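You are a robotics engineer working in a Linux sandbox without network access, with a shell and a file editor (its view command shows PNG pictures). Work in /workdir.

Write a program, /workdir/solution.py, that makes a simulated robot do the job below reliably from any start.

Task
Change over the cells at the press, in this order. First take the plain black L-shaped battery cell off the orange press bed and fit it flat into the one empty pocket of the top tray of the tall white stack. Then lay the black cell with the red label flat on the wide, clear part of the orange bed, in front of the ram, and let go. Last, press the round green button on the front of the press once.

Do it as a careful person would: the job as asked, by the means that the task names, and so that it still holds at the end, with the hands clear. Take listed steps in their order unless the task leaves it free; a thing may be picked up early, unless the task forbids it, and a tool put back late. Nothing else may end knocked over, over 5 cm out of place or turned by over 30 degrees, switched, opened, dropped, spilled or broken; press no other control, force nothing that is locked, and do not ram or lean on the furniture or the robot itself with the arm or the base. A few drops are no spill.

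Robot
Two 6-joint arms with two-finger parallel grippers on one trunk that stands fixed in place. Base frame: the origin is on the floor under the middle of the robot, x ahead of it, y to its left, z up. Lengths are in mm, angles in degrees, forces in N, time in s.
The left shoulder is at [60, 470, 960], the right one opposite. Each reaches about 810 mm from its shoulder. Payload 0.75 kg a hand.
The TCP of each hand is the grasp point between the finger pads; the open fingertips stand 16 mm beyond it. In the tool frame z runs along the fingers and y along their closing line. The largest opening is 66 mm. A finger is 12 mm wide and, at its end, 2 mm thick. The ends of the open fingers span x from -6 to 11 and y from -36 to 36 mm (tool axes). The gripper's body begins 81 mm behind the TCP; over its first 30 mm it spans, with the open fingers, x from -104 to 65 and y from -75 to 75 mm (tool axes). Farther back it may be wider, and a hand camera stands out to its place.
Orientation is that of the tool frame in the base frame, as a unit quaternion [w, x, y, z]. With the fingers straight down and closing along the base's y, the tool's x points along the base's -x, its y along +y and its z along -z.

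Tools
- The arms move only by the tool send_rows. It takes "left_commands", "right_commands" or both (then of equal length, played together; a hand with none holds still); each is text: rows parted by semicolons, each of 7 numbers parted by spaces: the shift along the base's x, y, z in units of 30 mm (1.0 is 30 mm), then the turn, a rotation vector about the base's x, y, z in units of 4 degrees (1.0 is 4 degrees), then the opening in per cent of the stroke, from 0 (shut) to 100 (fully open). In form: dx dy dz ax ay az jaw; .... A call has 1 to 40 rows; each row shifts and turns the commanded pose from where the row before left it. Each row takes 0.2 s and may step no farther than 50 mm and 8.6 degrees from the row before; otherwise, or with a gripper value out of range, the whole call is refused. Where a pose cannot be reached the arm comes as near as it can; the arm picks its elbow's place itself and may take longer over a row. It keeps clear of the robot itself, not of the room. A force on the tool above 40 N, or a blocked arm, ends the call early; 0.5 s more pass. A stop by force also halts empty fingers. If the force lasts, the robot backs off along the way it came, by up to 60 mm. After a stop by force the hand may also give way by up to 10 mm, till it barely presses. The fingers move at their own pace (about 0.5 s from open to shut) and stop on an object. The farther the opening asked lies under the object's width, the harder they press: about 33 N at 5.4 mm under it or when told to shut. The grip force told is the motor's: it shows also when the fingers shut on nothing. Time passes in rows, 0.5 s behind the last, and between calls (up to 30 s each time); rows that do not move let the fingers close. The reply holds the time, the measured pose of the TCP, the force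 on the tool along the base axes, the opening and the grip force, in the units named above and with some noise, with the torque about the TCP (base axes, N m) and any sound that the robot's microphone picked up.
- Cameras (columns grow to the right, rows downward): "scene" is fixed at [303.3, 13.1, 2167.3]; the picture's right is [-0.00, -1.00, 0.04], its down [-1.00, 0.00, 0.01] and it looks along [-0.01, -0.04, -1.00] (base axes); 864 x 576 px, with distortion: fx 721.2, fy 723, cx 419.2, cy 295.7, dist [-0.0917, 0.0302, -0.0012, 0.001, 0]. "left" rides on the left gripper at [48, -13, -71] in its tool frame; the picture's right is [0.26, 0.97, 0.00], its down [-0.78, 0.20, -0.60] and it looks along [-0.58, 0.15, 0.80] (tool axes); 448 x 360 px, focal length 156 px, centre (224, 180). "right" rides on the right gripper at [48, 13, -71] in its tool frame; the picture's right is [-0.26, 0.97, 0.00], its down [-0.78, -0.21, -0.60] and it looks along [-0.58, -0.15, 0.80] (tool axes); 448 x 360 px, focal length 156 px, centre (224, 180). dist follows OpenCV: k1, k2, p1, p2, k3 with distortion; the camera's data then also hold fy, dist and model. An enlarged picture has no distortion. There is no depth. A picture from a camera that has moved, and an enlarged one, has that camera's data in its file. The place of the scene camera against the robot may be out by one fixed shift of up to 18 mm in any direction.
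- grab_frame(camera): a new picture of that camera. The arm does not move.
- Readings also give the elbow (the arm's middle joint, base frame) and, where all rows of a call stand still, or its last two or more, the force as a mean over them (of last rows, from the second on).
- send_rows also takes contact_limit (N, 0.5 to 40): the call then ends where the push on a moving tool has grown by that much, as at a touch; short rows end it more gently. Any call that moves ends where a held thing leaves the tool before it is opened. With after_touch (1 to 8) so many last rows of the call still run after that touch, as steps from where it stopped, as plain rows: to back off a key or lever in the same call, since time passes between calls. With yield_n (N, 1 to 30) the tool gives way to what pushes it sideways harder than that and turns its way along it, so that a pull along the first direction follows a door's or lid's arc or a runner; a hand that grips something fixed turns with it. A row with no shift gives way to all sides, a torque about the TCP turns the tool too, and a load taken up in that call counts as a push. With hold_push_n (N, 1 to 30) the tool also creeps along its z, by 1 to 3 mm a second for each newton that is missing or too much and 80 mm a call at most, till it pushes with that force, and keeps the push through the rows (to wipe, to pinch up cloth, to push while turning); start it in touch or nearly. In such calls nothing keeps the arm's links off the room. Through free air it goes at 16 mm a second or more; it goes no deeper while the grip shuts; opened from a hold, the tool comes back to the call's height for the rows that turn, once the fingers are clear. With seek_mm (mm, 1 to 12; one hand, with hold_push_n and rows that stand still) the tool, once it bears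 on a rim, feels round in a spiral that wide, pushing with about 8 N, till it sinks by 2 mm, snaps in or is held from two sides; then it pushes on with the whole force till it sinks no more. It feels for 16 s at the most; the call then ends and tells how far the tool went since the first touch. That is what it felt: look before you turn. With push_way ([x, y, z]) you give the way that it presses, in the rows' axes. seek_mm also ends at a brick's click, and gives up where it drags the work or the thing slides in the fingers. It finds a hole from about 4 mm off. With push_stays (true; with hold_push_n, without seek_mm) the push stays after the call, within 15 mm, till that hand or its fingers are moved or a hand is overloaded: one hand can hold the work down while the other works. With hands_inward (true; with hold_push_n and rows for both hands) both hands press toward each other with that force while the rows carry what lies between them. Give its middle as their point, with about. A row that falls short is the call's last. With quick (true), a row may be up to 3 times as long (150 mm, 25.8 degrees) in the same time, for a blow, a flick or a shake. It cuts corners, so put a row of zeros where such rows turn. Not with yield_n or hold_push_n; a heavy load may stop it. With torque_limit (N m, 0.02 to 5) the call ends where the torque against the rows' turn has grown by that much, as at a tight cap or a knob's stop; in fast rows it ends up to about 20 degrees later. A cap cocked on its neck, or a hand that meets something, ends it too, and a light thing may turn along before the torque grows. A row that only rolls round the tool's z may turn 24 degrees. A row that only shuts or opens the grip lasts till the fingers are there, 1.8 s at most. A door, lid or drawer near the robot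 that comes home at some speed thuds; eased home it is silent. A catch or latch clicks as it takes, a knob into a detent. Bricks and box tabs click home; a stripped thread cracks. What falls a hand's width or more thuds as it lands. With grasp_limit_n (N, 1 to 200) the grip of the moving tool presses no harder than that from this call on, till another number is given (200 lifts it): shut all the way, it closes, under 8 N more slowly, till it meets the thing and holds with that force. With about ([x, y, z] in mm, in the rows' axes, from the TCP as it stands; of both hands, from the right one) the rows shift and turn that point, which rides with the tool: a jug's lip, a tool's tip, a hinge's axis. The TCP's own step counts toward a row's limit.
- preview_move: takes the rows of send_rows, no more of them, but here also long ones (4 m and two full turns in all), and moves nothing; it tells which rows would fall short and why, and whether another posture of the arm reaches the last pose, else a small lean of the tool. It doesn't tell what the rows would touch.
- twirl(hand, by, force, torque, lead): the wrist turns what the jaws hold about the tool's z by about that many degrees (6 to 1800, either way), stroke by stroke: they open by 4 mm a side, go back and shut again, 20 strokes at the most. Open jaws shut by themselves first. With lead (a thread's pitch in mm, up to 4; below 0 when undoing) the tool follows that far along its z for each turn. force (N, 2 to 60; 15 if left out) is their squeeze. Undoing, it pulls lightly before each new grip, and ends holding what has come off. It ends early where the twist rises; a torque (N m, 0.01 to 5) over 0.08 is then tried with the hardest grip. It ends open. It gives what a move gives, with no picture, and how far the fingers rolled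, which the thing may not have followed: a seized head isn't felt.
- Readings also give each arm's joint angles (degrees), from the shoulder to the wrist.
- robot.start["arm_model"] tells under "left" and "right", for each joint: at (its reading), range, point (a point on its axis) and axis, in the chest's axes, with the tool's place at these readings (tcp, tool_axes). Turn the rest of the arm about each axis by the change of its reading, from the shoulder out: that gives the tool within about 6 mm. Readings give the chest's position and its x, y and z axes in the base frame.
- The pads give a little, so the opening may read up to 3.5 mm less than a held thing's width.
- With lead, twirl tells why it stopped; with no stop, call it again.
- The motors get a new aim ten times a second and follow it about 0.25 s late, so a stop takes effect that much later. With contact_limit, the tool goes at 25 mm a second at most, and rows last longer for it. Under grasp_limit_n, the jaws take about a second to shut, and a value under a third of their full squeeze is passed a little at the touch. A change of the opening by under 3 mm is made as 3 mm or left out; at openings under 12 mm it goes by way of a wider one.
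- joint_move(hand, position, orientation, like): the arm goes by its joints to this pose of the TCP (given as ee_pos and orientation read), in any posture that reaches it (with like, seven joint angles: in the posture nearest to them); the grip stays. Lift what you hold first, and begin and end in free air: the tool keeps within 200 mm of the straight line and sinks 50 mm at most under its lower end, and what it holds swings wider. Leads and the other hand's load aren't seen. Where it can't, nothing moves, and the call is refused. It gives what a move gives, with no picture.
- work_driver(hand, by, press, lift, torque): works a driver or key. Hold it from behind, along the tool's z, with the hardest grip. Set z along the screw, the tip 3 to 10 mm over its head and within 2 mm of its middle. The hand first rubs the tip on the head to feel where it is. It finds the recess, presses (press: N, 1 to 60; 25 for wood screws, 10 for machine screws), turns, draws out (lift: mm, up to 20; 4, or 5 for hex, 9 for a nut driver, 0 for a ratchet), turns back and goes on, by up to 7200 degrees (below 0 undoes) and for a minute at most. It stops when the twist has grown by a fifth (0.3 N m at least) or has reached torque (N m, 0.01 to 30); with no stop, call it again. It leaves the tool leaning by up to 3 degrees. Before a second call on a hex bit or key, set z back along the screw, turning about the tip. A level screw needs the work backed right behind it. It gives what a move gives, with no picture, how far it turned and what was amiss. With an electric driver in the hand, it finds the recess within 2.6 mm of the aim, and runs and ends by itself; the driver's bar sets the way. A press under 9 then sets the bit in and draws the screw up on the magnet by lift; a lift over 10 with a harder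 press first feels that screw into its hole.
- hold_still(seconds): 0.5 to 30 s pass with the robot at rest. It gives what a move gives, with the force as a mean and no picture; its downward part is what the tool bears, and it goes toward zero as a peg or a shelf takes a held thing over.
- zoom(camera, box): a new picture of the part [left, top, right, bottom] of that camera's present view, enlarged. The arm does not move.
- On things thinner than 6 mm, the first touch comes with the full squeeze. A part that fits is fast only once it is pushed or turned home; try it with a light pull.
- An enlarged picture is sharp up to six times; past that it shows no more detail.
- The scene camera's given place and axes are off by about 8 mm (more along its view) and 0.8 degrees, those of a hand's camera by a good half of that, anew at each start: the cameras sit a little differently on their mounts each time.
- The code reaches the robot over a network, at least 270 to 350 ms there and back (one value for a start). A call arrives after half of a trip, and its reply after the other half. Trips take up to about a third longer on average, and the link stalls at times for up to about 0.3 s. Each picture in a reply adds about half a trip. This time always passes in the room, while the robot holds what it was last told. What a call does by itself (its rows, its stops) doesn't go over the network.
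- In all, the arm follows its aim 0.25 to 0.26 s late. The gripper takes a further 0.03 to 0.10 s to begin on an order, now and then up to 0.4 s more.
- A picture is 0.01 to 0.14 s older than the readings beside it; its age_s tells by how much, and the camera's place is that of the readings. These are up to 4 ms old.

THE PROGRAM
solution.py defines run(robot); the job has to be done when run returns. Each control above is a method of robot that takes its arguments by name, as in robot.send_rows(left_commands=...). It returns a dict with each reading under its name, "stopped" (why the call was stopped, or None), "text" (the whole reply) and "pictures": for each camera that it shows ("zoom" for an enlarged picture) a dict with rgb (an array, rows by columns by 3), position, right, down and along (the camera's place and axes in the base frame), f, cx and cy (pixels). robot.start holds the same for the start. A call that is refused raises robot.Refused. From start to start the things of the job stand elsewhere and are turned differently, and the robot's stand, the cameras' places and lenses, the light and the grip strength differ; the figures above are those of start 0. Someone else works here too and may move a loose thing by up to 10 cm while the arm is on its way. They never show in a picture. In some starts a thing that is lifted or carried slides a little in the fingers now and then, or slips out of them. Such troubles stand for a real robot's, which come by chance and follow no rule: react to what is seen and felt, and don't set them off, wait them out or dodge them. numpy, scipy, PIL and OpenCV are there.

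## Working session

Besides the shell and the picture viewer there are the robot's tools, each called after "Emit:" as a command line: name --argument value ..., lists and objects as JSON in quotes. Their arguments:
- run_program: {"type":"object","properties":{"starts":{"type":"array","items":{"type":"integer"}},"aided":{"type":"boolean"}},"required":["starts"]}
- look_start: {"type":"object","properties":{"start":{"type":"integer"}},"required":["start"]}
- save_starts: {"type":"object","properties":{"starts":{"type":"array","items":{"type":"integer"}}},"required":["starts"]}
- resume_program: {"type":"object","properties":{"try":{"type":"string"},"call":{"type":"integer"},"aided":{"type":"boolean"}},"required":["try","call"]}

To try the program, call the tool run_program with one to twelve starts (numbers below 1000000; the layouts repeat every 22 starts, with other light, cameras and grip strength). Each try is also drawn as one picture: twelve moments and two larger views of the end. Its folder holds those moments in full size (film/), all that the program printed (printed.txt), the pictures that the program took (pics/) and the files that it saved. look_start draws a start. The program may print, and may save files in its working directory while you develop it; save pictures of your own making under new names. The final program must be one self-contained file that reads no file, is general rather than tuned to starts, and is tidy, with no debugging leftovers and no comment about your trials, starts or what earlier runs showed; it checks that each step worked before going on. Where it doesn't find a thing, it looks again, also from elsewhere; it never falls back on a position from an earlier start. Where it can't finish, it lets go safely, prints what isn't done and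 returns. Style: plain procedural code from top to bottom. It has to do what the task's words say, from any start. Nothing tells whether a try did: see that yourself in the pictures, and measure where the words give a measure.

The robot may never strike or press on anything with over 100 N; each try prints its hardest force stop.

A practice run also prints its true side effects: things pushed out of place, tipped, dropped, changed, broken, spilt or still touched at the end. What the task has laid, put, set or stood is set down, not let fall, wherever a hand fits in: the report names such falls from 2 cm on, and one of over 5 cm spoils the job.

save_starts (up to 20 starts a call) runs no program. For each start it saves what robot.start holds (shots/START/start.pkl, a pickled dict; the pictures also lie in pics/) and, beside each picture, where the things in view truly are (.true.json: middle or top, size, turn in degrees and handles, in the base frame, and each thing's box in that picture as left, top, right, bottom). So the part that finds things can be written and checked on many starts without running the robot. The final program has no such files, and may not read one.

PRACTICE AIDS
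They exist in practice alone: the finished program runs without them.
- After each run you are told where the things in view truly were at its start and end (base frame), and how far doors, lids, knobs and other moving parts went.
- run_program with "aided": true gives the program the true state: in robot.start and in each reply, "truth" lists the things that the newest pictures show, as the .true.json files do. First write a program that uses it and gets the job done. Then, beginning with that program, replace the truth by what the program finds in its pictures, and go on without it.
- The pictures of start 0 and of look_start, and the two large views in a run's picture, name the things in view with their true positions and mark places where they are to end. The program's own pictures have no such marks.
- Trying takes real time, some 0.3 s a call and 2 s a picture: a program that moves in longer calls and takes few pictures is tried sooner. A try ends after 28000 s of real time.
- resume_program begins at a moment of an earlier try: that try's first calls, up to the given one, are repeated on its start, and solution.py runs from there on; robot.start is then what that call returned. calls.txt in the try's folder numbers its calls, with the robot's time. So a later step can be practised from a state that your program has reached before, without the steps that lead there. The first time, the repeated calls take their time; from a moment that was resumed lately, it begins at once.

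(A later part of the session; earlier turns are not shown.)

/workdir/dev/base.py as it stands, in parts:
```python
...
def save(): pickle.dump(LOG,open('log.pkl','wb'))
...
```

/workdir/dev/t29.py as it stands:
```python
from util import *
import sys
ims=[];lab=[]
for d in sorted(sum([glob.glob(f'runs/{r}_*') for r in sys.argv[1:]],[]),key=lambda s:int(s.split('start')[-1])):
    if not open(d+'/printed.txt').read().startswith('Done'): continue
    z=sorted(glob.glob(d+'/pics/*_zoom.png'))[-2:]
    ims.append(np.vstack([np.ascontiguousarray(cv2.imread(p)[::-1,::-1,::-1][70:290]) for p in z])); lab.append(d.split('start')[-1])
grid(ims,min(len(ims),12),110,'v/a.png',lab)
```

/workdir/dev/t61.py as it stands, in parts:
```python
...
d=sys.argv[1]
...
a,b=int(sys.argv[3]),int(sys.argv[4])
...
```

Emit:
run_program --starts '[152,153,154,155,156,157,158,159,160,161]'

```text
start 152: the program ran to its end; ended at 220 s after 88 calls; force stops 0; side effects: none; picture: runs/092_start152/film.png
truly, at the start (base frame, mm): battery cell middle [417.0, 61.0, 877.0], turned 35.0 degrees; top tray middle right pocket top [429.0, 251.0, 860.0], turned -89.0 degrees; red-flagged battery cell middle [390.0, -290.0, 762.0], turned -90.0 degrees; orange press bed top [425.0, 48.0, 875.0], turned -90.0 degrees; green press button middle [368.0, -60.0, 836.0], slid to -0.0 (shut 0.0, open 3.0); cell tabs middle [421.0, 109.0, 878.0], turned to 18.0 degrees (shut 0.0, open 20.0); cell tabs middle [368.0, 219.0, 863.0], turned to 12.7 degrees (shut 0.0, open 20.0); battery cell middle [330.0, 249.0, 862.0], turned -89.0 degrees; press power switch middle [348.0, -70.0, 789.0], turned to 22.0 degrees (shut -22.0, open 22.0); press ram middle [529.0, 0.0, 931.0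], slid to 0.0 (shut 0.0, open 10.0); cell tabs middle [364.0, 343.0, 863.0], turned to 17.4 degrees (shut 0.0, open 20.0); cell tray middle [426.0, 313.0, 861.0], turned -89.0 degrees; cell tray middle [426.0, 313.0, 852.0], turned -89.0 degrees; battery cell middle [327.0, 372.0, 862.0], turned -89.0 degrees; battery cell middle [528.0, 253.0, 862.0], turned -89.0 degrees; cell tray middle [426.0, 313.0, 842.0], turned -89.0 degrees
truly, at the end (base frame, mm): battery cell middle [429.0, 250.0, 862.0], turned -89.0 degrees; top tray middle right pocket top [431.0, 250.0, 860.0], turned -89.0 degrees; red-flagged battery cell middle [428.0, 47.0, 877.0], turned -90.0 degrees; orange press bed top [425.0, 48.0, 875.0], turned -90.0 degrees; green press button middle [368.0, -60.0, 836.0], slid to -0.0 (shut 0.0, open 3.0); battery cell middle [328.0, 372.0, 862.0], turned -89.0 degrees; battery cell middle [426.0, 374.0, 862.0], turned -88.0 degrees; cell tabs middle [365.0, 342.0, 863.0], turned to 17.4 degrees (shut 0.0, open 20.0); cell tabs middle [464.0, 345.0, 863.0], turned to 17.3 degrees (shut 0.0, open 20.0); cell tray middle [428.0, 312.0, 861.0], turned -89.0 degrees; battery cell middle [525.0, 377.0, 862.0], turned -89.0 degrees; cell tray middle [428.0, 312.0, 852.0], turned -88.0 degrees; cell tray middle [426.0, 313.0, 842.0], turned -89.0 degrees; cell tray middle [426.0, 312.0, 833.0], turned -89.0 degrees; cell tray middle [426.0, 313.0, 823.0], turned -89.0 degrees; cell tray middle [426.0, 313.0, 814.0], turned -89.0 degrees
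truly, parts that move: green press button slides from 0 (shut) to 3 (open) mm: -0 at the start, -0 to -0 on the way, -0 at the end; cell tabs turns from 0 (shut) to 20 (open) degrees: 18 at the start, 18 to 18 on the way, 18 at the end; cell tabs turns from 0 (shut) to 20 (open) degrees: 12.7 at the start, 12.7 to 12.7 on the way, 12.7 at the end; press power switch turns from -22 (shut) to 22 (open) degrees: 22 at the start, 22 to 22 on the way, 22 at the end; press ram slides from 0 (shut) to 10 (open) mm: 0 at the start, 0 to 0 on the way, 0 at the end; cell tabs turns from 0 (shut) to 20 (open) degrees: 17.4 at the start, 17.4 to 17.4 on the way, 17.4 at the end; cell tabs turns from 0 (shut) to 20 (open) degrees: 17.4 at the start, 17.4 to 17.4 on the way, 17.4 at the end; cell tabs turns from 0 (shut) to 20 (open) degrees: 16.5 at the start, 16.5 to 16.5 on the way, 16.5 at the end
Done.

start 153: the program ran to its end; ended at 210 s after 84 calls; force stops 0; side effects: none; picture: runs/092_start153/film.png
truly, at the start (base frame, mm): battery cell middle [431.0, 41.0, 877.0], turned -159.0 degrees; top tray middle right pocket top [429.0, 251.0, 860.0], turned -89.0 degrees; red-flagged battery cell middle [390.0, -290.0, 762.0], turned -90.0 degrees; orange press bed top [425.0, 48.0, 875.0], turned -90.0 degrees; green press button middle [368.0, -60.0, 836.0], slid to -0.0 (shut 0.0, open 3.0); cell tabs middle [416.0, -5.0, 878.0], turned to 18.0 degrees (shut 0.0, open 20.0); press power switch middle [348.0, -70.0, 789.0], turned to 22.0 degrees (shut -22.0, open 22.0); press ram middle [529.0, 0.0, 931.0], slid to 0.0 (shut 0.0, open 10.0); battery cell middle [330.0, 249.0, 862.0], turned -89.0 degrees; cell tabs middle [368.0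, 219.0, 863.0], turned to 12.7 degrees (shut 0.0, open 20.0); cell tabs middle [364.0, 343.0, 863.0], turned to 17.4 degrees (shut 0.0, open 20.0); cell tabs middle [427.0, -321.0, 762.0], turned to -0.0 degrees (shut 0.0, open 20.0); battery cell middle [327.0, 372.0, 862.0], turned -89.0 degrees; cell tray middle [426.0, 313.0, 861.0], turned -89.0 degrees; cell tray middle [426.0, 313.0, 852.0], turned -89.0 degrees; cell tray middle [426.0, 313.0, 842.0], turned -89.0 degrees
truly, at the end (base frame, mm): battery cell middle [429.0, 251.0, 862.0], turned -88.0 degrees; top tray middle right pocket top [431.0, 251.0, 860.0], turned -88.0 degrees; red-flagged battery cell middle [427.0, 47.0, 877.0], turned -90.0 degrees; orange press bed top [425.0, 48.0, 875.0], turned -90.0 degrees; green press button middle [368.0, -60.0, 836.0], slid to -0.0 (shut 0.0, open 3.0); battery cell middle [328.0, 372.0, 862.0], turned -88.0 degrees; battery cell middle [427.0, 375.0, 862.0], turned -88.0 degrees; cell tabs middle [365.0, 343.0, 863.0], turned to 17.4 degrees (shut 0.0, open 20.0); cell tabs middle [465.0, 345.0, 863.0], turned to 17.3 degrees (shut 0.0, open 20.0); digital caliper middle [393.0, -390.0, 763.0], turned -167.0 degrees; cell tray middle [428.0, 313.0, 861.0], turned -88.0 degrees; battery cell middle [526.0, 377.0, 862.0], turned -88.0 degrees; caliper thumb wheel middle [439.0, -384.0, 766.0], turned to 38.2 degrees (shut 0.0, open 360.0); cell tray middle [428.0, 312.0, 852.0], turned -88.0 degrees; cell tray middle [427.0, 313.0, 842.0], turned -88.0 degrees; cell tray middle [426.0, 313.0, 833.0], turned -89.0 degrees
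truly, parts that move: green press button slides from 0 (shut) to 3 (open) mm: -0 at the start, -0 to -0 on the way, -0 at the end; cell tabs turns from 0 (shut) to 20 (open) degrees: 18 at the start, 18 to 18 on the way, 18 at the end; press power switch turns from -22 (shut) to 22 (open) degrees: 22 at the start, 22 to 22 on the way, 22 at the end; press ram slides from 0 (shut) to 10 (open) mm: 0 at the start, 0 to 0 on the way, 0 at the end; cell tabs turns from 0 (shut) to 20 (open) degrees: 12.7 at the start, 12.7 to 12.7 on the way, 12.7 at the end; cell tabs turns from 0 (shut) to 20 (open) degrees: 17.4 at the start, 17.4 to 17.4 on the way, 17.4 at the end; cell tabs turns from 0 (shut) to 20 (open) degrees: -0 at the start, -0 to -0 on the way, -0 at the end; cell tabs turns from 0 (shut) to 20 (open) degrees: 17.4 at the start, 17.4 to 17.4 on the way, 17.4 at the end
Done.

start 154: the program ran to its end; ended at 269 s after 117 calls; force stops 0; side effects: none; picture: runs/092_start154/film.png
truly, at the start (base frame, mm): battery cell middle [430.0, 11.0, 877.0], turned -44.0 degrees; top tray middle right pocket top [429.0, 201.0, 860.0], turned -89.0 degrees; red-flagged battery cell middle [390.0, -340.0, 762.0], turned -90.0 degrees; orange press bed top [425.0, -2.0, 875.0], turned -90.0 degrees; green press button middle [368.0, -110.0, 836.0], slid to -0.0 (shut 0.0, open 3.0); press ram middle [529.0, -50.0, 931.0], slid to 0.0 (shut 0.0, open 10.0); press power switch middle [348.0, -120.0, 789.0], turned to 22.0 degrees (shut -22.0, open 22.0); cell tabs middle [478.0, 16.0, 878.0], turned to 18.0 degrees (shut 0.0, open 20.0); cell tabs middle [427.0, -371.0, 762.0], turned to -0.0 degrees (shut 0.0, open 20.0); battery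 cell middle [425.0, 325.0, 862.0], turned -88.0 degrees; battery cell middle [327.0, 323.0, 862.0], turned -88.0 degrees; cell tabs middle [364.0, 293.0, 863.0], turned to 17.4 degrees (shut 0.0, open 20.0); blue tester clamp middle [714.0, 689.0, 816.0], turned to 61.9 degrees (shut 0.0, open 62.0); battery cell middle [524.0, 327.0, 862.0], turned -89.0 degrees; cell tabs middle [368.0, 169.0, 863.0], turned to 12.7 degrees (shut 0.0, open 20.0); caliper thumb wheel middle [439.0, -434.0, 766.0], turned to 38.2 degrees (shut 0.0, open 360.0)
truly, at the end (base frame, mm): battery cell middle [428.0, 201.0, 862.0], turned -89.0 degrees; top tray middle right pocket top [430.0, 201.0, 860.0], turned -89.0 degrees; red-flagged battery cell middle [425.0, -2.0, 877.0], turned -90.0 degrees; orange press bed top [425.0, -2.0, 875.0], turned -90.0 degrees; green press button middle [368.0, -110.0, 836.0], slid to -0.0 (shut 0.0, open 3.0); battery cell middle [327.0, 323.0, 862.0], turned -89.0 degrees; battery cell middle [426.0, 325.0, 862.0], turned -88.0 degrees; cell tabs middle [365.0, 293.0, 863.0], turned to 17.4 degrees (shut 0.0, open 20.0); cell tabs middle [464.0, 296.0, 863.0], turned to 17.4 degrees (shut 0.0, open 20.0); digital caliper middle [393.0, -439.0, 763.0], turned -167.0 degrees; cell tray middle [427.0, 263.0, 861.0], turned -89.0 degrees; battery cell middle [525.0, 327.0, 862.0], turned -89.0 degrees; caliper thumb wheel middle [439.0, -434.0, 766.0], turned to 38.2 degrees (shut 0.0, open 360.0); cell tray middle [428.0, 263.0, 852.0], turned -88.0 degrees; cell tray middle [427.0, 263.0, 842.0], turned -88.0 degrees; caliper slider middle [484.0, -436.0, 769.0], slid to 4.0 (shut 0.0, open 190.0)
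truly, parts that move: green press button slides from 0 (shut) to 3 (open) mm: -0 at the start, -0 to -0 on the way, -0 at the end; press ram slides from 0 (shut) to 10 (open) mm: 0 at the start, 0 to 0 on the way, 0 at the end; press power switch turns from -22 (shut) to 22 (open) degrees: 22 at the start, 22 to 22 on the way, 22 at the end; cell tabs turns from 0 (shut) to 20 (open) degrees: 18 at the start, 18 to 18 on the way, 18 at the end; cell tabs turns from 0 (shut) to 20 (open) degrees: -0 at the start, -0 to -0 on the way, -0 at the end; cell tabs turns from 0 (shut) to 20 (open) degrees: 17.4 at the start, 17.4 to 17.4 on the way, 17.4 at the end; blue tester clamp turns from 0 (shut) to 62 (open) degrees: 61.9 at the start, 61.9 to 61.9 on the way, 61.9 at the end; cell tabs turns from 0 (shut) to 20 (open) degrees: 12.7 at the start, 12.7 to 12.7 on the way, 12.7 at the end
Done.

start 155: the program ran to its end; ended at 194 s after 79 calls; force stops 0; side effects: none; picture: runs/092_start155/film.png
truly, at the start (base frame, mm): battery cell middle [433.0, 13.0, 877.0], turned -1.0 degrees; top tray middle right pocket top [429.0, 201.0, 860.0], turned -89.0 degrees; red-flagged battery cell middle [390.0, -340.0, 762.0], turned -90.0 degrees; orange press bed top [425.0, -2.0, 875.0], turned -90.0 degrees; green press button middle [368.0, -110.0, 836.0], slid to -0.0 (shut 0.0, open 3.0); press power switch middle [348.0, -120.0, 789.0], turned to 22.0 degrees (shut -22.0, open 22.0); press ram middle [529.0, -50.0, 931.0], slid to 0.0 (shut 0.0, open 10.0); cell tabs middle [427.0, -371.0, 762.0], turned to -0.0 degrees (shut 0.0, open 20.0); digital caliper middle [393.0, -440.0, 763.0], turned -167.0 degrees; caliper slider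 middle [483.0, -436.0, 769.0], slid to 4.0 (shut 0.0, open 190.0); cell tabs middle [464.0, 50.0, 878.0], turned to 18.0 degrees (shut 0.0, open 20.0); battery cell middle [426.0, 325.0, 862.0], turned -88.0 degrees; battery cell middle [327.0, 322.0, 862.0], turned -89.0 degrees; blue tester clamp middle [714.0, 689.0, 816.0], turned to 61.9 degrees (shut 0.0, open 62.0); cell tabs middle [364.0, 293.0, 863.0], turned to 17.4 degrees (shut 0.0, open 20.0); parts bin middle [718.0, -344.0, 854.0], turned -90.0 degrees
truly, at the end (base frame, mm): battery cell middle [429.0, 202.0, 862.0], turned -88.0 degrees; top tray middle right pocket top [431.0, 201.0, 860.0], turned -89.0 degrees; red-flagged battery cell middle [424.0, -2.0, 877.0], turned -90.0 degrees; orange press bed top [425.0, -2.0, 875.0], turned -90.0 degrees; green press button middle [368.0, -110.0, 836.0], slid to -0.0 (shut 0.0, open 3.0); battery cell middle [328.0, 322.0, 862.0], turned -88.0 degrees; battery cell middle [427.0, 325.0, 862.0], turned -88.0 degrees; digital caliper middle [393.0, -440.0, 763.0], turned -167.0 degrees; cell tabs middle [366.0, 293.0, 863.0], turned to 17.4 degrees (shut 0.0, open 20.0); caliper thumb wheel middle [439.0, -434.0, 766.0], turned to 38.2 degrees (shut 0.0, open 360.0); cell tabs middle [465.0, 295.0, 863.0], turned to 17.3 degrees (shut 0.0, open 20.0); caliper slider middle [483.0, -436.0, 769.0], slid to 4.0 (shut 0.0, open 190.0); battery cell middle [525.0, 327.0, 862.0], turned -89.0 degrees; cell tray middle [428.0, 263.0, 861.0], turned -89.0 degrees; cell tray middle [428.0, 262.0, 852.0], turned -88.0 degrees; cell tray middle [427.0, 263.0, 842.0], turned -88.0 degrees
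truly, parts that move: green press button slides from 0 (shut) to 3 (open) mm: -0 at the start, -0 to -0 on the way, -0 at the end; press power switch turns from -22 (shut) to 22 (open) degrees: 22 at the start, 22 to 22 on the way, 22 at the end; press ram slides from 0 (shut) to 10 (open) mm: 0 at the start, 0 to 0 on the way, 0 at the end; cell tabs turns from 0 (shut) to 20 (open) degrees: -0 at the start, -0 to -0 on the way, -0 at the end; caliper slider slides from 0 (shut) to 190 (open) mm: 4 at the start, 4 to 4 on the way, 4 at the end; cell tabs turns from 0 (shut) to 20 (open) degrees: 18 at the start, 18 to 18 on the way, 18 at the end; blue tester clamp turns from 0 (shut) to 62 (open) degrees: 61.9 at the start, 61.9 to 61.9 on the way, 61.9 at the end; cell tabs turns from 0 (shut) to 20 (open) degrees: 17.4 at the start, 17.4 to 17.4 on the way, 17.4 at the end
Done.

start 156: the program ran to its end; ended at 192 s after 79 calls; force stops 0; side effects: none; picture: runs/092_start156/film.png
truly, at the start (base frame, mm): battery cell middle [411.0, 37.0, 877.0], turned 0.0 degrees; red-flagged battery cell middle [390.0, -290.0, 762.0], turned -90.0 degrees; orange press bed top [425.0, 48.0, 875.0], turned -90.0 degrees; green press button middle [368.0, -60.0, 836.0], slid to -0.0 (shut 0.0, open 3.0); cell tabs middle [442.0, 74.0, 878.0], turned to 18.0 degrees (shut 0.0, open 20.0); cell tabs middle [368.0, 219.0, 863.0], turned to 12.7 degrees (shut 0.0, open 20.0); battery cell middle [330.0, 249.0, 862.0], turned -89.0 degrees; press ram middle [529.0, 0.0, 931.0], slid to 0.0 (shut 0.0, open 10.0); cell tray middle [426.0, 313.0, 861.0], turned -89.0 degrees; cell tabs middle [364.0, 343.0, 863.0], turned to 17.4 degrees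 (shut 0.0, open 20.0); battery cell middle [528.0, 253.0, 862.0], turned -89.0 degrees; cell tray middle [426.0, 313.0, 852.0], turned -89.0 degrees; press power switch middle [348.0, -70.0, 789.0], turned to 22.0 degrees (shut -22.0, open 22.0); cell tray middle [426.0, 313.0, 842.0], turned -89.0 degrees; cell tray middle [426.0, 313.0, 833.0], turned -89.0 degrees; battery cell middle [327.0, 372.0, 862.0], turned -89.0 degrees
truly, at the end (base frame, mm): battery cell middle [428.0, 251.0, 862.0], turned -89.0 degrees; top tray middle right pocket top [430.0, 251.0, 860.0], turned -89.0 degrees; red-flagged battery cell middle [426.0, 47.0, 877.0], turned -90.0 degrees; orange press bed top [425.0, 48.0, 875.0], turned -90.0 degrees; green press button middle [368.0, -60.0, 836.0], slid to -0.0 (shut 0.0, open 3.0); battery cell middle [327.0, 372.0, 862.0], turned -88.0 degrees; battery cell middle [427.0, 375.0, 862.0], turned -88.0 degrees; cell tabs middle [365.0, 343.0, 863.0], turned to 17.4 degrees (shut 0.0, open 20.0); cell tabs middle [465.0, 345.0, 863.0], turned to 17.4 degrees (shut 0.0, open 20.0); cell tray middle [427.0, 313.0, 861.0], turned -89.0 degrees; cell tray middle [428.0, 312.0, 852.0], turned -88.0 degrees; battery cell middle [526.0, 377.0, 862.0], turned -89.0 degrees; cell tray middle [427.0, 313.0, 842.0], turned -89.0 degrees; cell tray middle [426.0, 313.0, 833.0], turned -89.0 degrees; cell tray middle [426.0, 313.0, 823.0], turned -89.0 degrees; cell tray middle [426.0, 313.0, 814.0], turned -89.0 degrees
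truly, parts that move: green press button slides from 0 (shut) to 3 (open) mm: -0 at the start, -0 to -0 on the way, -0 at the end; cell tabs turns from 0 (shut) to 20 (open) degrees: 18 at the start, 18 to 18 on the way, 18 at the end; cell tabs turns from 0 (shut) to 20 (open) degrees: 12.7 at the start, 12.7 to 12.7 on the way, 12.7 at the end; press ram slides from 0 (shut) to 10 (open) mm: 0 at the start, 0 to 0 on the way, 0 at the end; cell tabs turns from 0 (shut) to 20 (open) degrees: 17.4 at the start, 17.4 to 17.4 on the way, 17.4 at the end; press power switch turns from -22 (shut) to 22 (open) degrees: 22 at the start, 22 to 22 on the way, 22 at the end; cell tabs turns from 0 (shut) to 20 (open) degrees: 17.4 at the start, 17.4 to 17.4 on the way, 17.4 at the end; cell tabs turns from 0 (shut) to 20 (open) degrees: 16.5 at the start, 16.5 to 16.5 on the way, 16.5 at the end
Done.

start 157: the program ran to its end; ended at 218 s after 88 calls; force stops 0; side effects: none; picture: runs/092_start157/film.png
truly, at the start (base frame, mm): battery cell middle [422.0, 44.0, 877.0], turned -15.0 degrees; top tray middle right pocket top [429.0, 251.0, 860.0], turned -89.0 degrees; red-flagged battery cell middle [390.0, -290.0, 762.0], turned -90.0 degrees; orange press bed top [425.0, 48.0, 875.0], turned -90.0 degrees; green press button middle [368.0, -60.0, 836.0], slid to -0.0 (shut 0.0, open 3.0); cell tabs middle [461.0, 72.0, 878.0], turned to 18.0 degrees (shut 0.0, open 20.0); cell tabs middle [368.0, 219.0, 863.0], turned to 12.7 degrees (shut 0.0, open 20.0); battery cell middle [330.0, 249.0, 862.0], turned -89.0 degrees; press ram middle [529.0, 0.0, 931.0], slid to 0.0 (shut 0.0, open 10.0); press power switch middle [348.0, -70.0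, 789.0], turned to 22.0 degrees (shut -22.0, open 22.0); battery cell middle [528.0, 253.0, 862.0], turned -89.0 degrees; cell tray middle [426.0, 313.0, 861.0], turned -89.0 degrees; cell tray middle [426.0, 313.0, 852.0], turned -89.0 degrees; cell tabs middle [364.0, 343.0, 863.0], turned to 17.4 degrees (shut 0.0, open 20.0); cell tray middle [426.0, 313.0, 842.0], turned -89.0 degrees; cell tabs middle [565.0, 223.0, 863.0], turned to 16.5 degrees (shut 0.0, open 20.0)
truly, at the end (base frame, mm): battery cell middle [429.0, 250.0, 862.0], turned -89.0 degrees; top tray middle right pocket top [431.0, 250.0, 860.0], turned -89.0 degrees; red-flagged battery cell middle [423.0, 47.0, 877.0], turned -90.0 degrees; orange press bed top [425.0, 48.0, 875.0], turned -90.0 degrees; green press button middle [368.0, -60.0, 836.0], slid to -0.0 (shut 0.0, open 3.0); battery cell middle [328.0, 372.0, 862.0], turned -89.0 degrees; battery cell middle [427.0, 374.0, 862.0], turned -88.0 degrees; cell tabs middle [366.0, 342.0, 863.0], turned to 17.3 degrees (shut 0.0, open 20.0); cell tabs middle [464.0, 345.0, 863.0], turned to 17.3 degrees (shut 0.0, open 20.0); cell tray middle [428.0, 312.0, 861.0], turned -89.0 degrees; cell tray middle [428.0, 312.0, 852.0], turned -88.0 degrees; battery cell middle [526.0, 376.0, 862.0], turned -89.0 degrees; cell tray middle [427.0, 313.0, 842.0], turned -88.0 degrees; cell tray middle [426.0, 312.0, 833.0], turned -89.0 degrees; cell tray middle [426.0, 313.0, 823.0], turned -89.0 degrees; cell tray middle [426.0, 313.0, 814.0], turned -88.0 degrees
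truly, parts that move: green press button slides from 0 (shut) to 3 (open) mm: -0 at the start, -0 to -0 on the way, -0 at the end; cell tabs turns from 0 (shut) to 20 (open) degrees: 18 at the start, 18 to 18 on the way, 18 at the end; cell tabs turns from 0 (shut) to 20 (open) degrees: 12.7 at the start, 12.7 to 12.7 on the way, 12.7 at the end; press ram slides from 0 (shut) to 10 (open) mm: 0 at the start, 0 to 0 on the way, 0 at the end; press power switch turns from -22 (shut) to 22 (open) degrees: 22 at the start, 22 to 22 on the way, 22 at the end; cell tabs turns from 0 (shut) to 20 (open) degrees: 17.4 at the start, 17.4 to 17.4 on the way, 17.4 at the end; cell tabs turns from 0 (shut) to 20 (open) degrees: 16.5 at the start, 16.5 to 16.5 on the way, 16.5 at the end; cell tabs turns from 0 (shut) to 20 (open) degrees: 17.4 at the start, 17.4 to 17.4 on the way, 17.4 at the end
Done.

start 158: the program ran to its end; ended at 197 s after 81 calls; force stops 0; side effects: none; picture: runs/092_start158/film.png
truly, at the start (base frame, mm): battery cell middle [424.0, 65.0, 877.0], turned -49.0 degrees; top tray middle right pocket top [429.0, 251.0, 860.0], turned -89.0 degrees; red-flagged battery cell middle [390.0, -290.0, 762.0], turned -90.0 degrees; orange press bed top [425.0, 48.0, 875.0], turned -90.0 degrees; green press button middle [368.0, -60.0, 836.0], slid to -0.0 (shut 0.0, open 3.0); cell tabs middle [368.0, 219.0, 863.0], turned to 12.7 degrees (shut 0.0, open 20.0); battery cell middle [330.0, 249.0, 862.0], turned -89.0 degrees; cell tabs middle [472.0, 66.0, 878.0], turned to 18.0 degrees (shut 0.0, open 20.0); press ram middle [529.0, 0.0, 931.0], slid to 0.0 (shut 0.0, open 10.0); press power switch middle [348.0, -70.0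, 789.0], turned to 22.0 degrees (shut -22.0, open 22.0); cell tabs middle [364.0, 343.0, 863.0], turned to 17.4 degrees (shut 0.0, open 20.0); cell tray middle [426.0, 313.0, 861.0], turned -89.0 degrees; battery cell middle [327.0, 372.0, 862.0], turned -89.0 degrees; cell tray middle [426.0, 313.0, 852.0], turned -89.0 degrees; cell tray middle [426.0, 313.0, 842.0], turned -89.0 degrees; battery cell middle [528.0, 253.0, 862.0], turned -89.0 degrees
truly, at the end (base frame, mm): battery cell middle [428.0, 249.0, 862.0], turned -89.0 degrees; top tray middle right pocket top [430.0, 251.0, 860.0], turned -89.0 degrees; red-flagged battery cell middle [426.0, 46.0, 877.0], turned -90.0 degrees; orange press bed top [425.0, 48.0, 875.0], turned -90.0 degrees; green press button middle [368.0, -60.0, 836.0], slid to -0.0 (shut 0.0, open 3.0); battery cell middle [328.0, 372.0, 862.0], turned -88.0 degrees; battery cell middle [427.0, 374.0, 862.0], turned -88.0 degrees; cell tabs middle [366.0, 342.0, 863.0], turned to 17.4 degrees (shut 0.0, open 20.0); cell tabs middle [465.0, 345.0, 863.0], turned to 17.4 degrees (shut 0.0, open 20.0); cell tray middle [428.0, 312.0, 861.0], turned -89.0 degrees; battery cell middle [526.0, 377.0, 862.0], turned -89.0 degrees; cell tray middle [428.0, 312.0, 852.0], turned -88.0 degrees; cell tray middle [427.0, 313.0, 842.0], turned -89.0 degrees; cell tray middle [426.0, 312.0, 833.0], turned -89.0 degrees; cell tray middle [426.0, 313.0, 823.0], turned -89.0 degrees; digital caliper middle [393.0, -390.0, 763.0], turned -167.0 degrees
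truly, parts that move: green press button slides from 0 (shut) to 3 (open) mm: -0 at the start, -0 to -0 on the way, -0 at the end; cell tabs turns from 0 (shut) to 20 (open) degrees: 12.7 at the start, 12.7 to 12.7 on the way, 12.7 at the end; cell tabs turns from 0 (shut) to 20 (open) degrees: 18 at the start, 18 to 18 on the way, 18 at the end; press ram slides from 0 (shut) to 10 (open) mm: 0 at the start, 0 to 0 on the way, 0 at the end; press power switch turns from -22 (shut) to 22 (open) degrees: 22 at the start, 22 to 22 on the way, 22 at the end; cell tabs turns from 0 (shut) to 20 (open) degrees: 17.4 at the start, 17.4 to 17.4 on the way, 17.4 at the end; cell tabs turns from 0 (shut) to 20 (open) degrees: 17.4 at the start, 17.4 to 17.4 on the way, 17.4 at the end; cell tabs turns from 0 (shut) to 20 (open) degrees: 16.5 at the start, 16.5 to 16.5 on the way, 16.5 at the end
Done.

start 159: the program ran to its end; ended at 198 s after 79 calls; force stops 0; side effects: none; picture: runs/092_start159/film.png
truly, at the start (base frame, mm): battery cell middle [431.0, 56.0, 877.0], turned -85.0 degrees; top tray middle right pocket top [429.0, 251.0, 860.0], turned -89.0 degrees; red-flagged battery cell middle [391.0, -263.0, 762.0], turned -179.0 degrees; orange press bed top [425.0, 48.0, 875.0], turned -90.0 degrees; green press button middle [368.0, -60.0, 836.0], slid to -0.0 (shut 0.0, open 3.0); cell tabs middle [368.0, 219.0, 863.0], turned to 12.7 degrees (shut 0.0, open 20.0); cell tabs middle [471.0, 29.0, 878.0], turned to 18.0 degrees (shut 0.0, open 20.0); battery cell middle [330.0, 249.0, 862.0], turned -89.0 degrees; press ram middle [529.0, 0.0, 931.0], slid to 0.0 (shut 0.0, open 10.0); press power switch middle [348.0,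 -70.0, 789.0], turned to 22.0 degrees (shut -22.0, open 22.0); cell tray middle [426.0, 313.0, 861.0], turned -89.0 degrees; battery cell middle [528.0, 253.0, 862.0], turned -89.0 degrees; cell tray middle [426.0, 313.0, 852.0], turned -89.0 degrees; cell tabs middle [364.0, 343.0, 863.0], turned to 17.4 degrees (shut 0.0, open 20.0); cell tray middle [426.0, 313.0, 842.0], turned -89.0 degrees; cell tray middle [426.0, 313.0, 833.0], turned -89.0 degrees
truly, at the end (base frame, mm): battery cell middle [430.0, 250.0, 862.0], turned -88.0 degrees; top tray middle right pocket top [432.0, 250.0, 860.0], turned -88.0 degrees; red-flagged battery cell middle [425.0, 47.0, 877.0], turned -90.0 degrees; orange press bed top [425.0, 48.0, 875.0], turned -90.0 degrees; green press button middle [368.0, -60.0, 836.0], slid to -0.0 (shut 0.0, open 3.0); battery cell middle [328.0, 372.0, 862.0], turned -88.0 degrees; battery cell middle [427.0, 374.0, 862.0], turned -88.0 degrees; cell tabs middle [366.0, 342.0, 863.0], turned to 17.4 degrees (shut 0.0, open 20.0); cell tabs middle [465.0, 345.0, 863.0], turned to 17.3 degrees (shut 0.0, open 20.0); cell tray middle [429.0, 312.0, 861.0], turned -88.0 degrees; battery cell middle [526.0, 377.0, 862.0], turned -88.0 degrees; cell tray middle [428.0, 312.0, 852.0], turned -88.0 degrees; cell tray middle [426.0, 313.0, 842.0], turned -89.0 degrees; cell tray middle [426.0, 312.0, 833.0], turned -89.0 degrees; cell tray middle [426.0, 313.0, 823.0], turned -89.0 degrees; cell tray middle [426.0, 313.0, 814.0], turned -88.0 degrees
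truly, parts that move: green press button slides from 0 (shut) to 3 (open) mm: -0 at the start, -0 to -0 on the way, -0 at the end; cell tabs turns from 0 (shut) to 20 (open) degrees: 12.7 at the start, 12.7 to 12.7 on the way, 12.7 at the end; cell tabs turns from 0 (shut) to 20 (open) degrees: 18 at the start, 18 to 18 on the way, 18 at the end; press ram slides from 0 (shut) to 10 (open) mm: 0 at the start, 0 to 0 on the way, 0 at the end; press power switch turns from -22 (shut) to 22 (open) degrees: 22 at the start, 22 to 22 on the way, 22 at the end; cell tabs turns from 0 (shut) to 20 (open) degrees: 17.4 at the start, 17.4 to 17.4 on the way, 17.4 at the end; cell tabs turns from 0 (shut) to 20 (open) degrees: 17.4 at the start, 17.4 to 17.4 on the way, 17.4 at the end; cell tabs turns from 0 (shut) to 20 (open) degrees: -0 at the start, -0 to -0 on the way, -0 at the end
Done.

start 160: the program ran to its end; ended at 200 s after 83 calls; force stops 0; side effects: none; picture: runs/092_start160/film.png
truly, at the start (base frame, mm): battery cell middle [413.0, 42.0, 877.0], turned -116.0 degrees; top tray middle right pocket top [429.0, 251.0, 860.0], turned -89.0 degrees; red-flagged battery cell middle [390.0, -290.0, 762.0], turned -90.0 degrees; orange press bed top [425.0, 48.0, 875.0], turned -90.0 degrees; green press button middle [368.0, -60.0, 836.0], slid to -0.0 (shut 0.0, open 3.0); battery cell middle [330.0, 249.0, 862.0], turned -89.0 degrees; cell tabs middle [368.0, 219.0, 863.0], turned to 12.7 degrees (shut 0.0, open 20.0); cell tabs middle [433.0, -2.0, 878.0], turned to 18.0 degrees (shut 0.0, open 20.0); press power switch middle [348.0, -70.0, 789.0], turned to 22.0 degrees (shut -22.0, open 22.0); press ram middle [529.0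, 0.0, 931.0], slid to 0.0 (shut 0.0, open 10.0); cell tabs middle [364.0, 343.0, 863.0], turned to 17.4 degrees (shut 0.0, open 20.0); battery cell middle [327.0, 372.0, 862.0], turned -89.0 degrees; cell tray middle [426.0, 313.0, 861.0], turned -89.0 degrees; cell tray middle [426.0, 313.0, 852.0], turned -89.0 degrees; cell tray middle [426.0, 313.0, 842.0], turned -89.0 degrees; cell tray middle [426.0, 313.0, 833.0], turned -89.0 degrees
truly, at the end (base frame, mm): battery cell middle [428.0, 253.0, 862.0], turned -89.0 degrees; top tray middle right pocket top [430.0, 251.0, 860.0], turned -89.0 degrees; red-flagged battery cell middle [426.0, 46.0, 877.0], turned -90.0 degrees; orange press bed top [425.0, 48.0, 875.0], turned -90.0 degrees; green press button middle [368.0, -60.0, 836.0], slid to -0.0 (shut 0.0, open 3.0); battery cell middle [329.0, 372.0, 862.0], turned -88.0 degrees; battery cell middle [427.0, 375.0, 862.0], turned -88.0 degrees; cell tabs middle [367.0, 342.0, 863.0], turned to 17.4 degrees (shut 0.0, open 20.0); cell tabs middle [465.0, 345.0, 863.0], turned to 17.4 degrees (shut 0.0, open 20.0); cell tray middle [428.0, 313.0, 861.0], turned -89.0 degrees; battery cell middle [526.0, 377.0, 862.0], turned -89.0 degrees; cell tray middle [428.0, 312.0, 852.0], turned -88.0 degrees; cell tray middle [426.0, 313.0, 842.0], turned -89.0 degrees; digital caliper middle [393.0, -390.0, 763.0], turned -167.0 degrees; cell tray middle [426.0, 313.0, 833.0], turned -89.0 degrees; cell tray middle [426.0, 313.0, 823.0], turned -89.0 degrees
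truly, parts that move: green press button slides from 0 (shut) to 3 (open) mm: -0 at the start, -0 to -0 on the way, -0 at the end; cell tabs turns from 0 (shut) to 20 (open) degrees: 12.7 at the start, 12.7 to 12.7 on the way, 12.7 at the end; cell tabs turns from 0 (shut) to 20 (open) degrees: 18 at the start, 18 to 18 on the way, 18 at the end; press power switch turns from -22 (shut) to 22 (open) degrees: 22 at the start, 22 to 22 on the way, 22 at the end; press ram slides from 0 (shut) to 10 (open) mm: 0 at the start, 0 to 0 on the way, 0 at the end; cell tabs turns from 0 (shut) to 20 (open) degrees: 17.4 at the start, 17.4 to 17.4 on the way, 17.4 at the end; cell tabs turns from 0 (shut) to 20 (open) degrees: 17.4 at the start, 17.4 to 17.4 on the way, 17.4 at the end; caliper power key slides from 0 (shut) to 1 (open) mm: -0 at the start, -0 to -0 on the way, -0 at the end
Done.

start 161: the program ran to its end; ended at 191 s after 76 calls; force stops 0; side effects: none; picture: runs/092_start161/film.png
truly, at the start (base frame, mm): battery cell middle [418.0, 12.0, 877.0], turned -95.0 degrees; top tray middle right pocket top [429.0, 201.0, 860.0], turned -89.0 degrees; red-flagged battery cell middle [390.0, -340.0, 762.0], turned -90.0 degrees; orange press bed top [425.0, -2.0, 875.0], turned -90.0 degrees; green press button middle [368.0, -110.0, 836.0], slid to -0.0 (shut 0.0, open 3.0); press ram middle [529.0, -50.0, 931.0], slid to 0.0 (shut 0.0, open 10.0); cell tabs middle [427.0, -371.0, 762.0], turned to -0.0 degrees (shut 0.0, open 20.0); press power switch middle [348.0, -120.0, 789.0], turned to 22.0 degrees (shut -22.0, open 22.0); caliper thumb wheel middle [439.0, -434.0, 766.0], turned to 38.2 degrees (shut 0.0, open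 360.0); cell tabs middle [452.0, -22.0, 878.0], turned to 18.0 degrees (shut 0.0, open 20.0); caliper slider middle [484.0, -436.0, 769.0], slid to 4.0 (shut 0.0, open 190.0); digital caliper middle [393.0, -439.0, 763.0], turned -167.0 degrees; parts bin middle [718.0, -344.0, 854.0], turned -90.0 degrees; battery cell middle [425.0, 325.0, 862.0], turned -88.0 degrees; battery cell middle [327.0, 323.0, 862.0], turned -88.0 degrees; desk fan vanes middle [763.0, -105.0, 1075.0], turned to 0.0 degrees (shut 0.0, open 180.0)
truly, at the end (base frame, mm): battery cell middle [428.0, 201.0, 862.0], turned -89.0 degrees; top tray middle right pocket top [430.0, 201.0, 860.0], turned -89.0 degrees; red-flagged battery cell middle [425.0, -4.0, 877.0], turned -90.0 degrees; orange press bed top [425.0, -2.0, 875.0], turned -90.0 degrees; green press button middle [368.0, -110.0, 836.0], slid to -0.0 (shut 0.0, open 3.0); battery cell middle [328.0, 322.0, 862.0], turned -89.0 degrees; battery cell middle [427.0, 325.0, 862.0], turned -89.0 degrees; cell tabs middle [366.0, 293.0, 863.0], turned to 17.4 degrees (shut 0.0, open 20.0); digital caliper middle [393.0, -439.0, 763.0], turned -167.0 degrees; cell tabs middle [465.0, 295.0, 863.0], turned to 17.4 degrees (shut 0.0, open 20.0); battery cell middle [526.0, 327.0, 862.0], turned -89.0 degrees; cell tray middle [428.0, 263.0, 861.0], turned -89.0 degrees; caliper thumb wheel middle [439.0, -434.0, 766.0], turned to 38.2 degrees (shut 0.0, open 360.0); cell tray middle [427.0, 263.0, 852.0], turned -88.0 degrees; cell tray middle [426.0, 263.0, 842.0], turned -89.0 degrees; caliper slider middle [484.0, -436.0, 769.0], slid to 4.0 (shut 0.0, open 190.0)
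truly, parts that move: green press button slides from 0 (shut) to 3 (open) mm: -0 at the start, -0 to -0 on the way, -0 at the end; press ram slides from 0 (shut) to 10 (open) mm: 0 at the start, 0 to 0 on the way, 0 at the end; cell tabs turns from 0 (shut) to 20 (open) degrees: -0 at the start, -0 to -0 on the way, -0 at the end; press power switch turns from -22 (shut) to 22 (open) degrees: 22 at the start, 22 to 22 on the way, 22 at the end; caliper thumb wheel turns from 0 (shut) to 360 (open) degrees: 38.2 at the start, 38.2 to 38.2 on the way, 38.2 at the end; cell tabs turns from 0 (shut) to 20 (open) degrees: 18 at the start, 18 to 18 on the way, 18 at the end; caliper slider slides from 0 (shut) to 190 (open) mm: 4 at the start, 4 to 4 on the way, 4 at the end; desk fan vanes turns from 0 (shut) to 180 (open) degrees: 0 at the start, 0 to 0 on the way, 0 at the end
Done.
```

```bash
cd /workdir; cmp solution.py dev/final_092.py && echo same; python3 dev/t29.py 092; for d in runs/092_*; do echo -n "$d "; awk '{printf "%s", substr($4,1,1)}' $d/calls.txt; echo; done; for d in runs/092_*; do echo "== $d"; cat $d/printed.txt; done
```

```text
same
runs/092_start152 sszzszszszszszszszszssssszszszszszszssszsszszsszszszszszszsssszszszszssszszszszszssszsss
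runs/092_start153 sszzszszszsszszszszszsssszszszssszsszszsszszszszszszsssszszszssszszszszszszszssszsss
runs/092_start154 sszzszszszszszszszszszsssszszszssszsszszsszszszszszszsssssssszszszszszszsssssszszszszszsssszszszssszszszszszszssszsss
runs/092_start155 sszzszszszsszszszszszsssszszszssszsszszszszszszszszsssszszszssszszszszszssszsss
runs/092_start156 sszzszszszszszszszszsssszszszssszsszszsszszszszszszsssszszszssszszszszszssszsss
runs/092_start157 sszzszszszszszszszszssssszszszszszszssszsszszsszszszszszszsssszszszssszszszszszszssszsss
runs/092_start158 sszzszszszszszszszszsssszszszszssszsszszsszszszszszszsssszszszssszszszszszssszsss
runs/092_start159 sszzszszszszszszszszsssszszszssszsszszsszszszszszszszsssszszszssszszszszssszsss
runs/092_start160 sszzszszszszszszszszsssszszszszssszsszszsszszszszszszsssszszszssszszszszszszssszsss
runs/092_start161 sszzszszszszszszszszsssszszszssszsszszszszszszszszsssszszszssszszszszssszsss
== runs/092_start152
Done.
== runs/092_start153
Done.
== runs/092_start154
Done.
== runs/092_start155
Done.
== runs/092_start156
Done.
== runs/092_start157
Done.
== runs/092_start158
Done.
== runs/092_start159
Done.
== runs/092_start160
Done.
== runs/092_start161
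Done.
```

View /workdir/v/a.png

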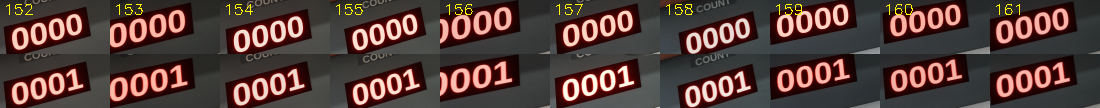

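```bash
cd /workdir; cat -n runs/092_start154/calls.txt | cut -c1-150 | sed -n 48,100p; ls runs/092_start154 runs/092_start154/film; cat dev/t61.py
```

```text
    48	48 129.9 s send_rows
    49	49 130.2 s zoom
    50	50 132.5 s send_rows
    51	51 132.9 s zoom
    52	52 135.2 s send_rows
    53	53 135.6 s zoom
    54	54 137.8 s send_rows
    55	55 139.5 s send_rows
    56	56 141.8 s send_rows
    57	57 144.3 s send_rows
    58	58 146.0 s send_rows
    59	59 148.2 s send_rows
    60	60 149.9 s send_rows
    61	61 157.2 s send_rows
    62	62 157.6 s zoom
    63	63 165.1 s send_rows
    64	64 165.5 s zoom
    65	65 171.1 s send_rows
    66	66 171.5 s zoom
    67	67 174.0 s send_rows
    68	68 174.3 s zoom
    69	69 176.6 s send_rows
    70	70 176.9 s zoom
    71	71 179.2 s send_rows
    72	72 179.6 s zoom
    73	73 181.9 s send_rows
    74	74 183.5 s send_rows
    75	75 185.9 s send_rows
    76	76 187.6 s send_rows
    77	77 189.8 s send_rows
    78	78 191.5 s send_rows
    79	79 191.9 s zoom
    80	80 195.5 s send_rows
    81	81 195.9 s zoom
    82	82 198.2 s send_rows
    83	83 198.5 s zoom
    84	84 200.8 s send_rows
    85	85 201.2 s zoom
    86	86 203.4 s send_rows
    87	87 203.8 s zoom
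    88	88 206.1 s send_rows
    89	89 207.7 s send_rows
    90	90 210.2 s send_rows
    91	91 216.3 s send_rows
    92	92 216.7 s zoom
    93	93 219.0 s send_rows
    94	94 219.4 s zoom
    95	95 221.7 s send_rows
    96	96 222.1 s zoom
    97	97 223.9 s send_rows
    98	98 226.2 s send_rows
    99	99 227.9 s send_rows
   100	100 228.2 s zoom
runs/092_start154:
calls.txt
film
film.png
pics
printed.txt
solution.py

runs/092_start154/film:
00_0s.png
01_22s.png
02_40s.png
03_58s.png
04_79s.png
05_98s.png
06_127s.png
07_144s.png
08_182s.png
09_216s.png
10_240s.png
11_269s.png
from util import *
import sys
d=sys.argv[1]
fs=sorted(glob.glob(d+'/pics/*_zoom.png'))
a,b=int(sys.argv[3]),int(sys.argv[4])
fs=fs[a:b]
grid([cv2.resize(cv2.imread(p)[...,::-1].copy(),(448,360)) for p in fs],8,190,sys.argv[2],[p.split('/')[-1][:3] for p in fs])
```

```bash
cd /workdir; ls runs/092_start154/pics/*_zoom.png | wc -l; python3 dev/t61.py runs/092_start154 v/b.png 19 43
```

```text
44
```

View /workdir/v/b.png

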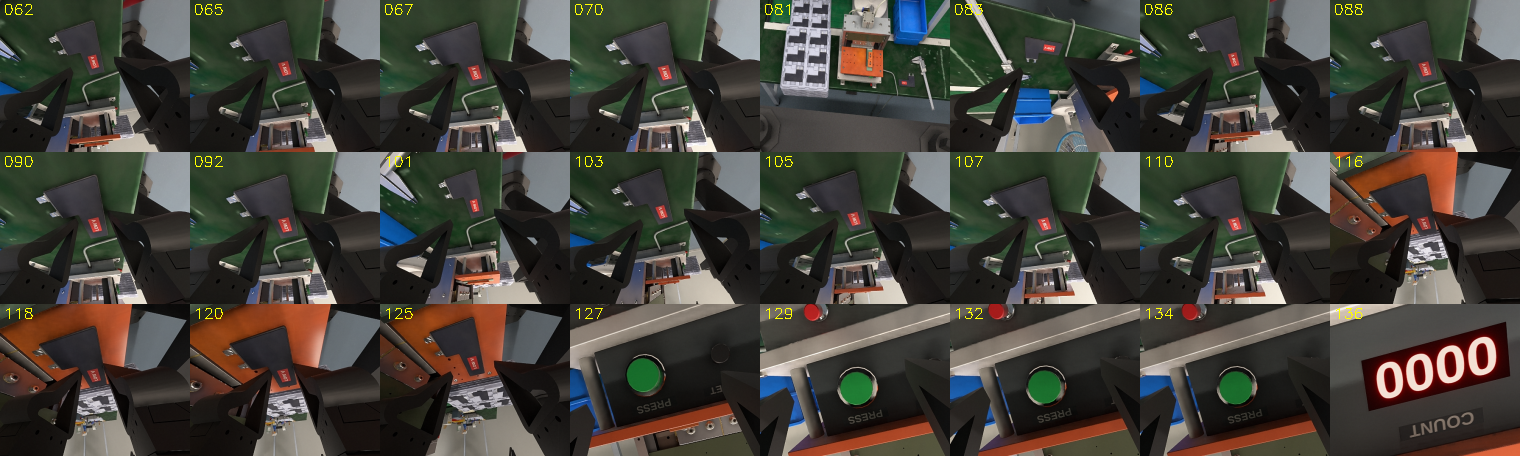

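View /workdir/runs/092_start154/film.png

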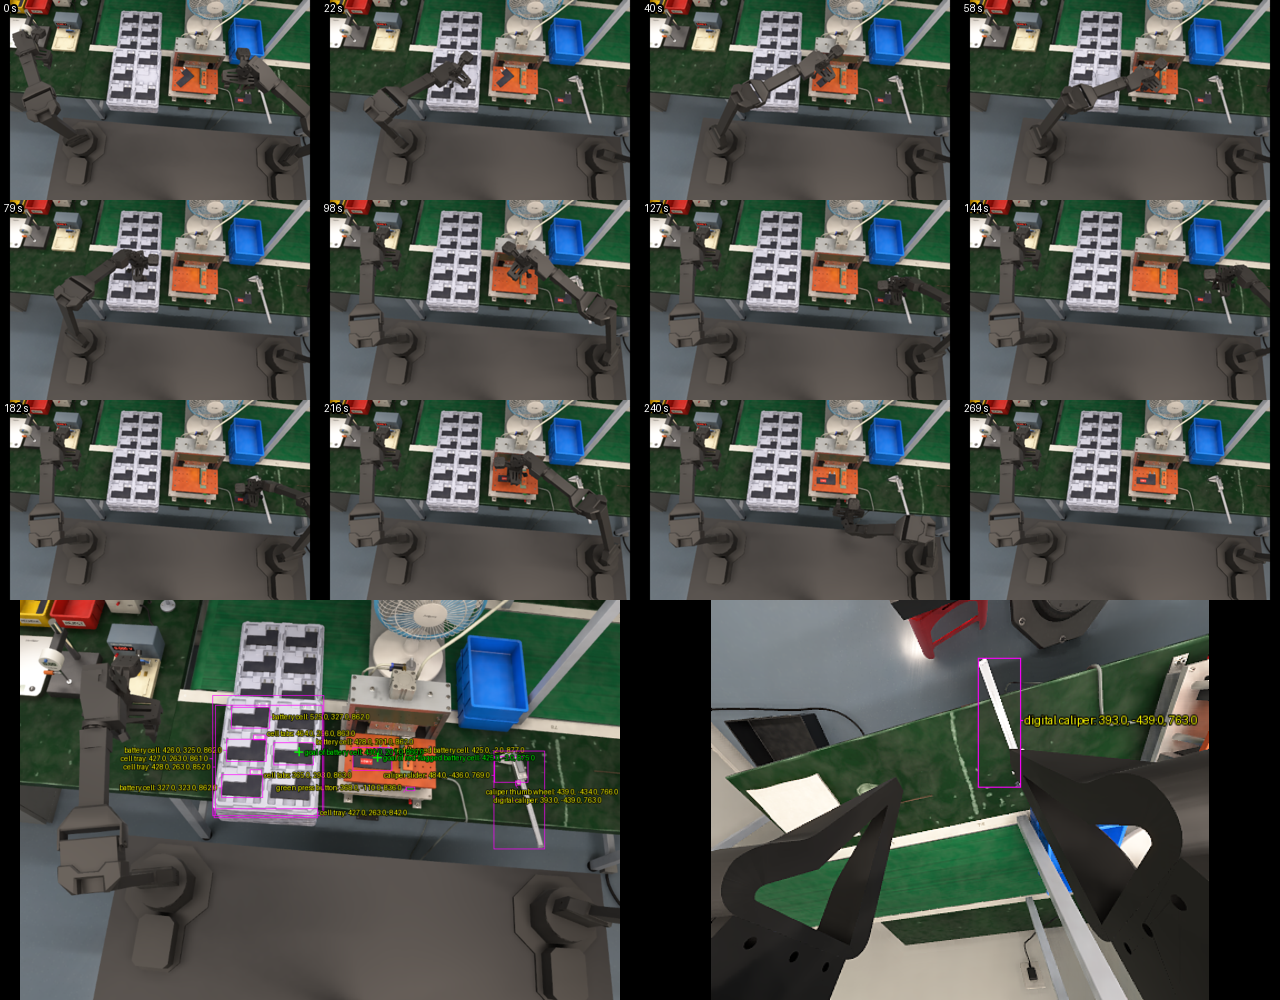

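```bash
cd /workdir; python3 dev/t61.py runs/092_start152 v/c.png 5 21; python3 dev/t61.py runs/092_start157 v/d.png 5 21; python3 - <<'E'
from PIL import Image
a=Image.open('v/c.png');b=Image.open('v/d.png')
c=Image.new('RGB',(max(a.width,b.width),a.height+b.height));c.paste(a,(0,0));c.paste(b,(0,a.height));c.save('v/e.png')
E
sed -n 18,45p runs/092_start152/calls.txt
```

```text
18 55.0 s zoom
19 57.3 s send_rows
20 57.7 s zoom
21 60.0 s send_rows
22 61.7 s send_rows
23 64.1 s send_rows
24 73.1 s send_rows
25 76.2 s send_rows
26 76.6 s zoom
27 79.1 s send_rows
28 79.5 s zoom
29 81.8 s send_rows
30 82.2 s zoom
31 84.7 s send_rows
32 85.0 s zoom
33 87.4 s send_rows
34 87.8 s zoom
35 90.2 s send_rows
36 90.6 s zoom
37 93.2 s send_rows
38 95.5 s send_rows
39 97.2 s send_rows
40 97.6 s zoom
41 105.8 s send_rows
42 114.9 s send_rows
43 115.3 s zoom
44 119.1 s send_rows
45 119.5 s zoom
```

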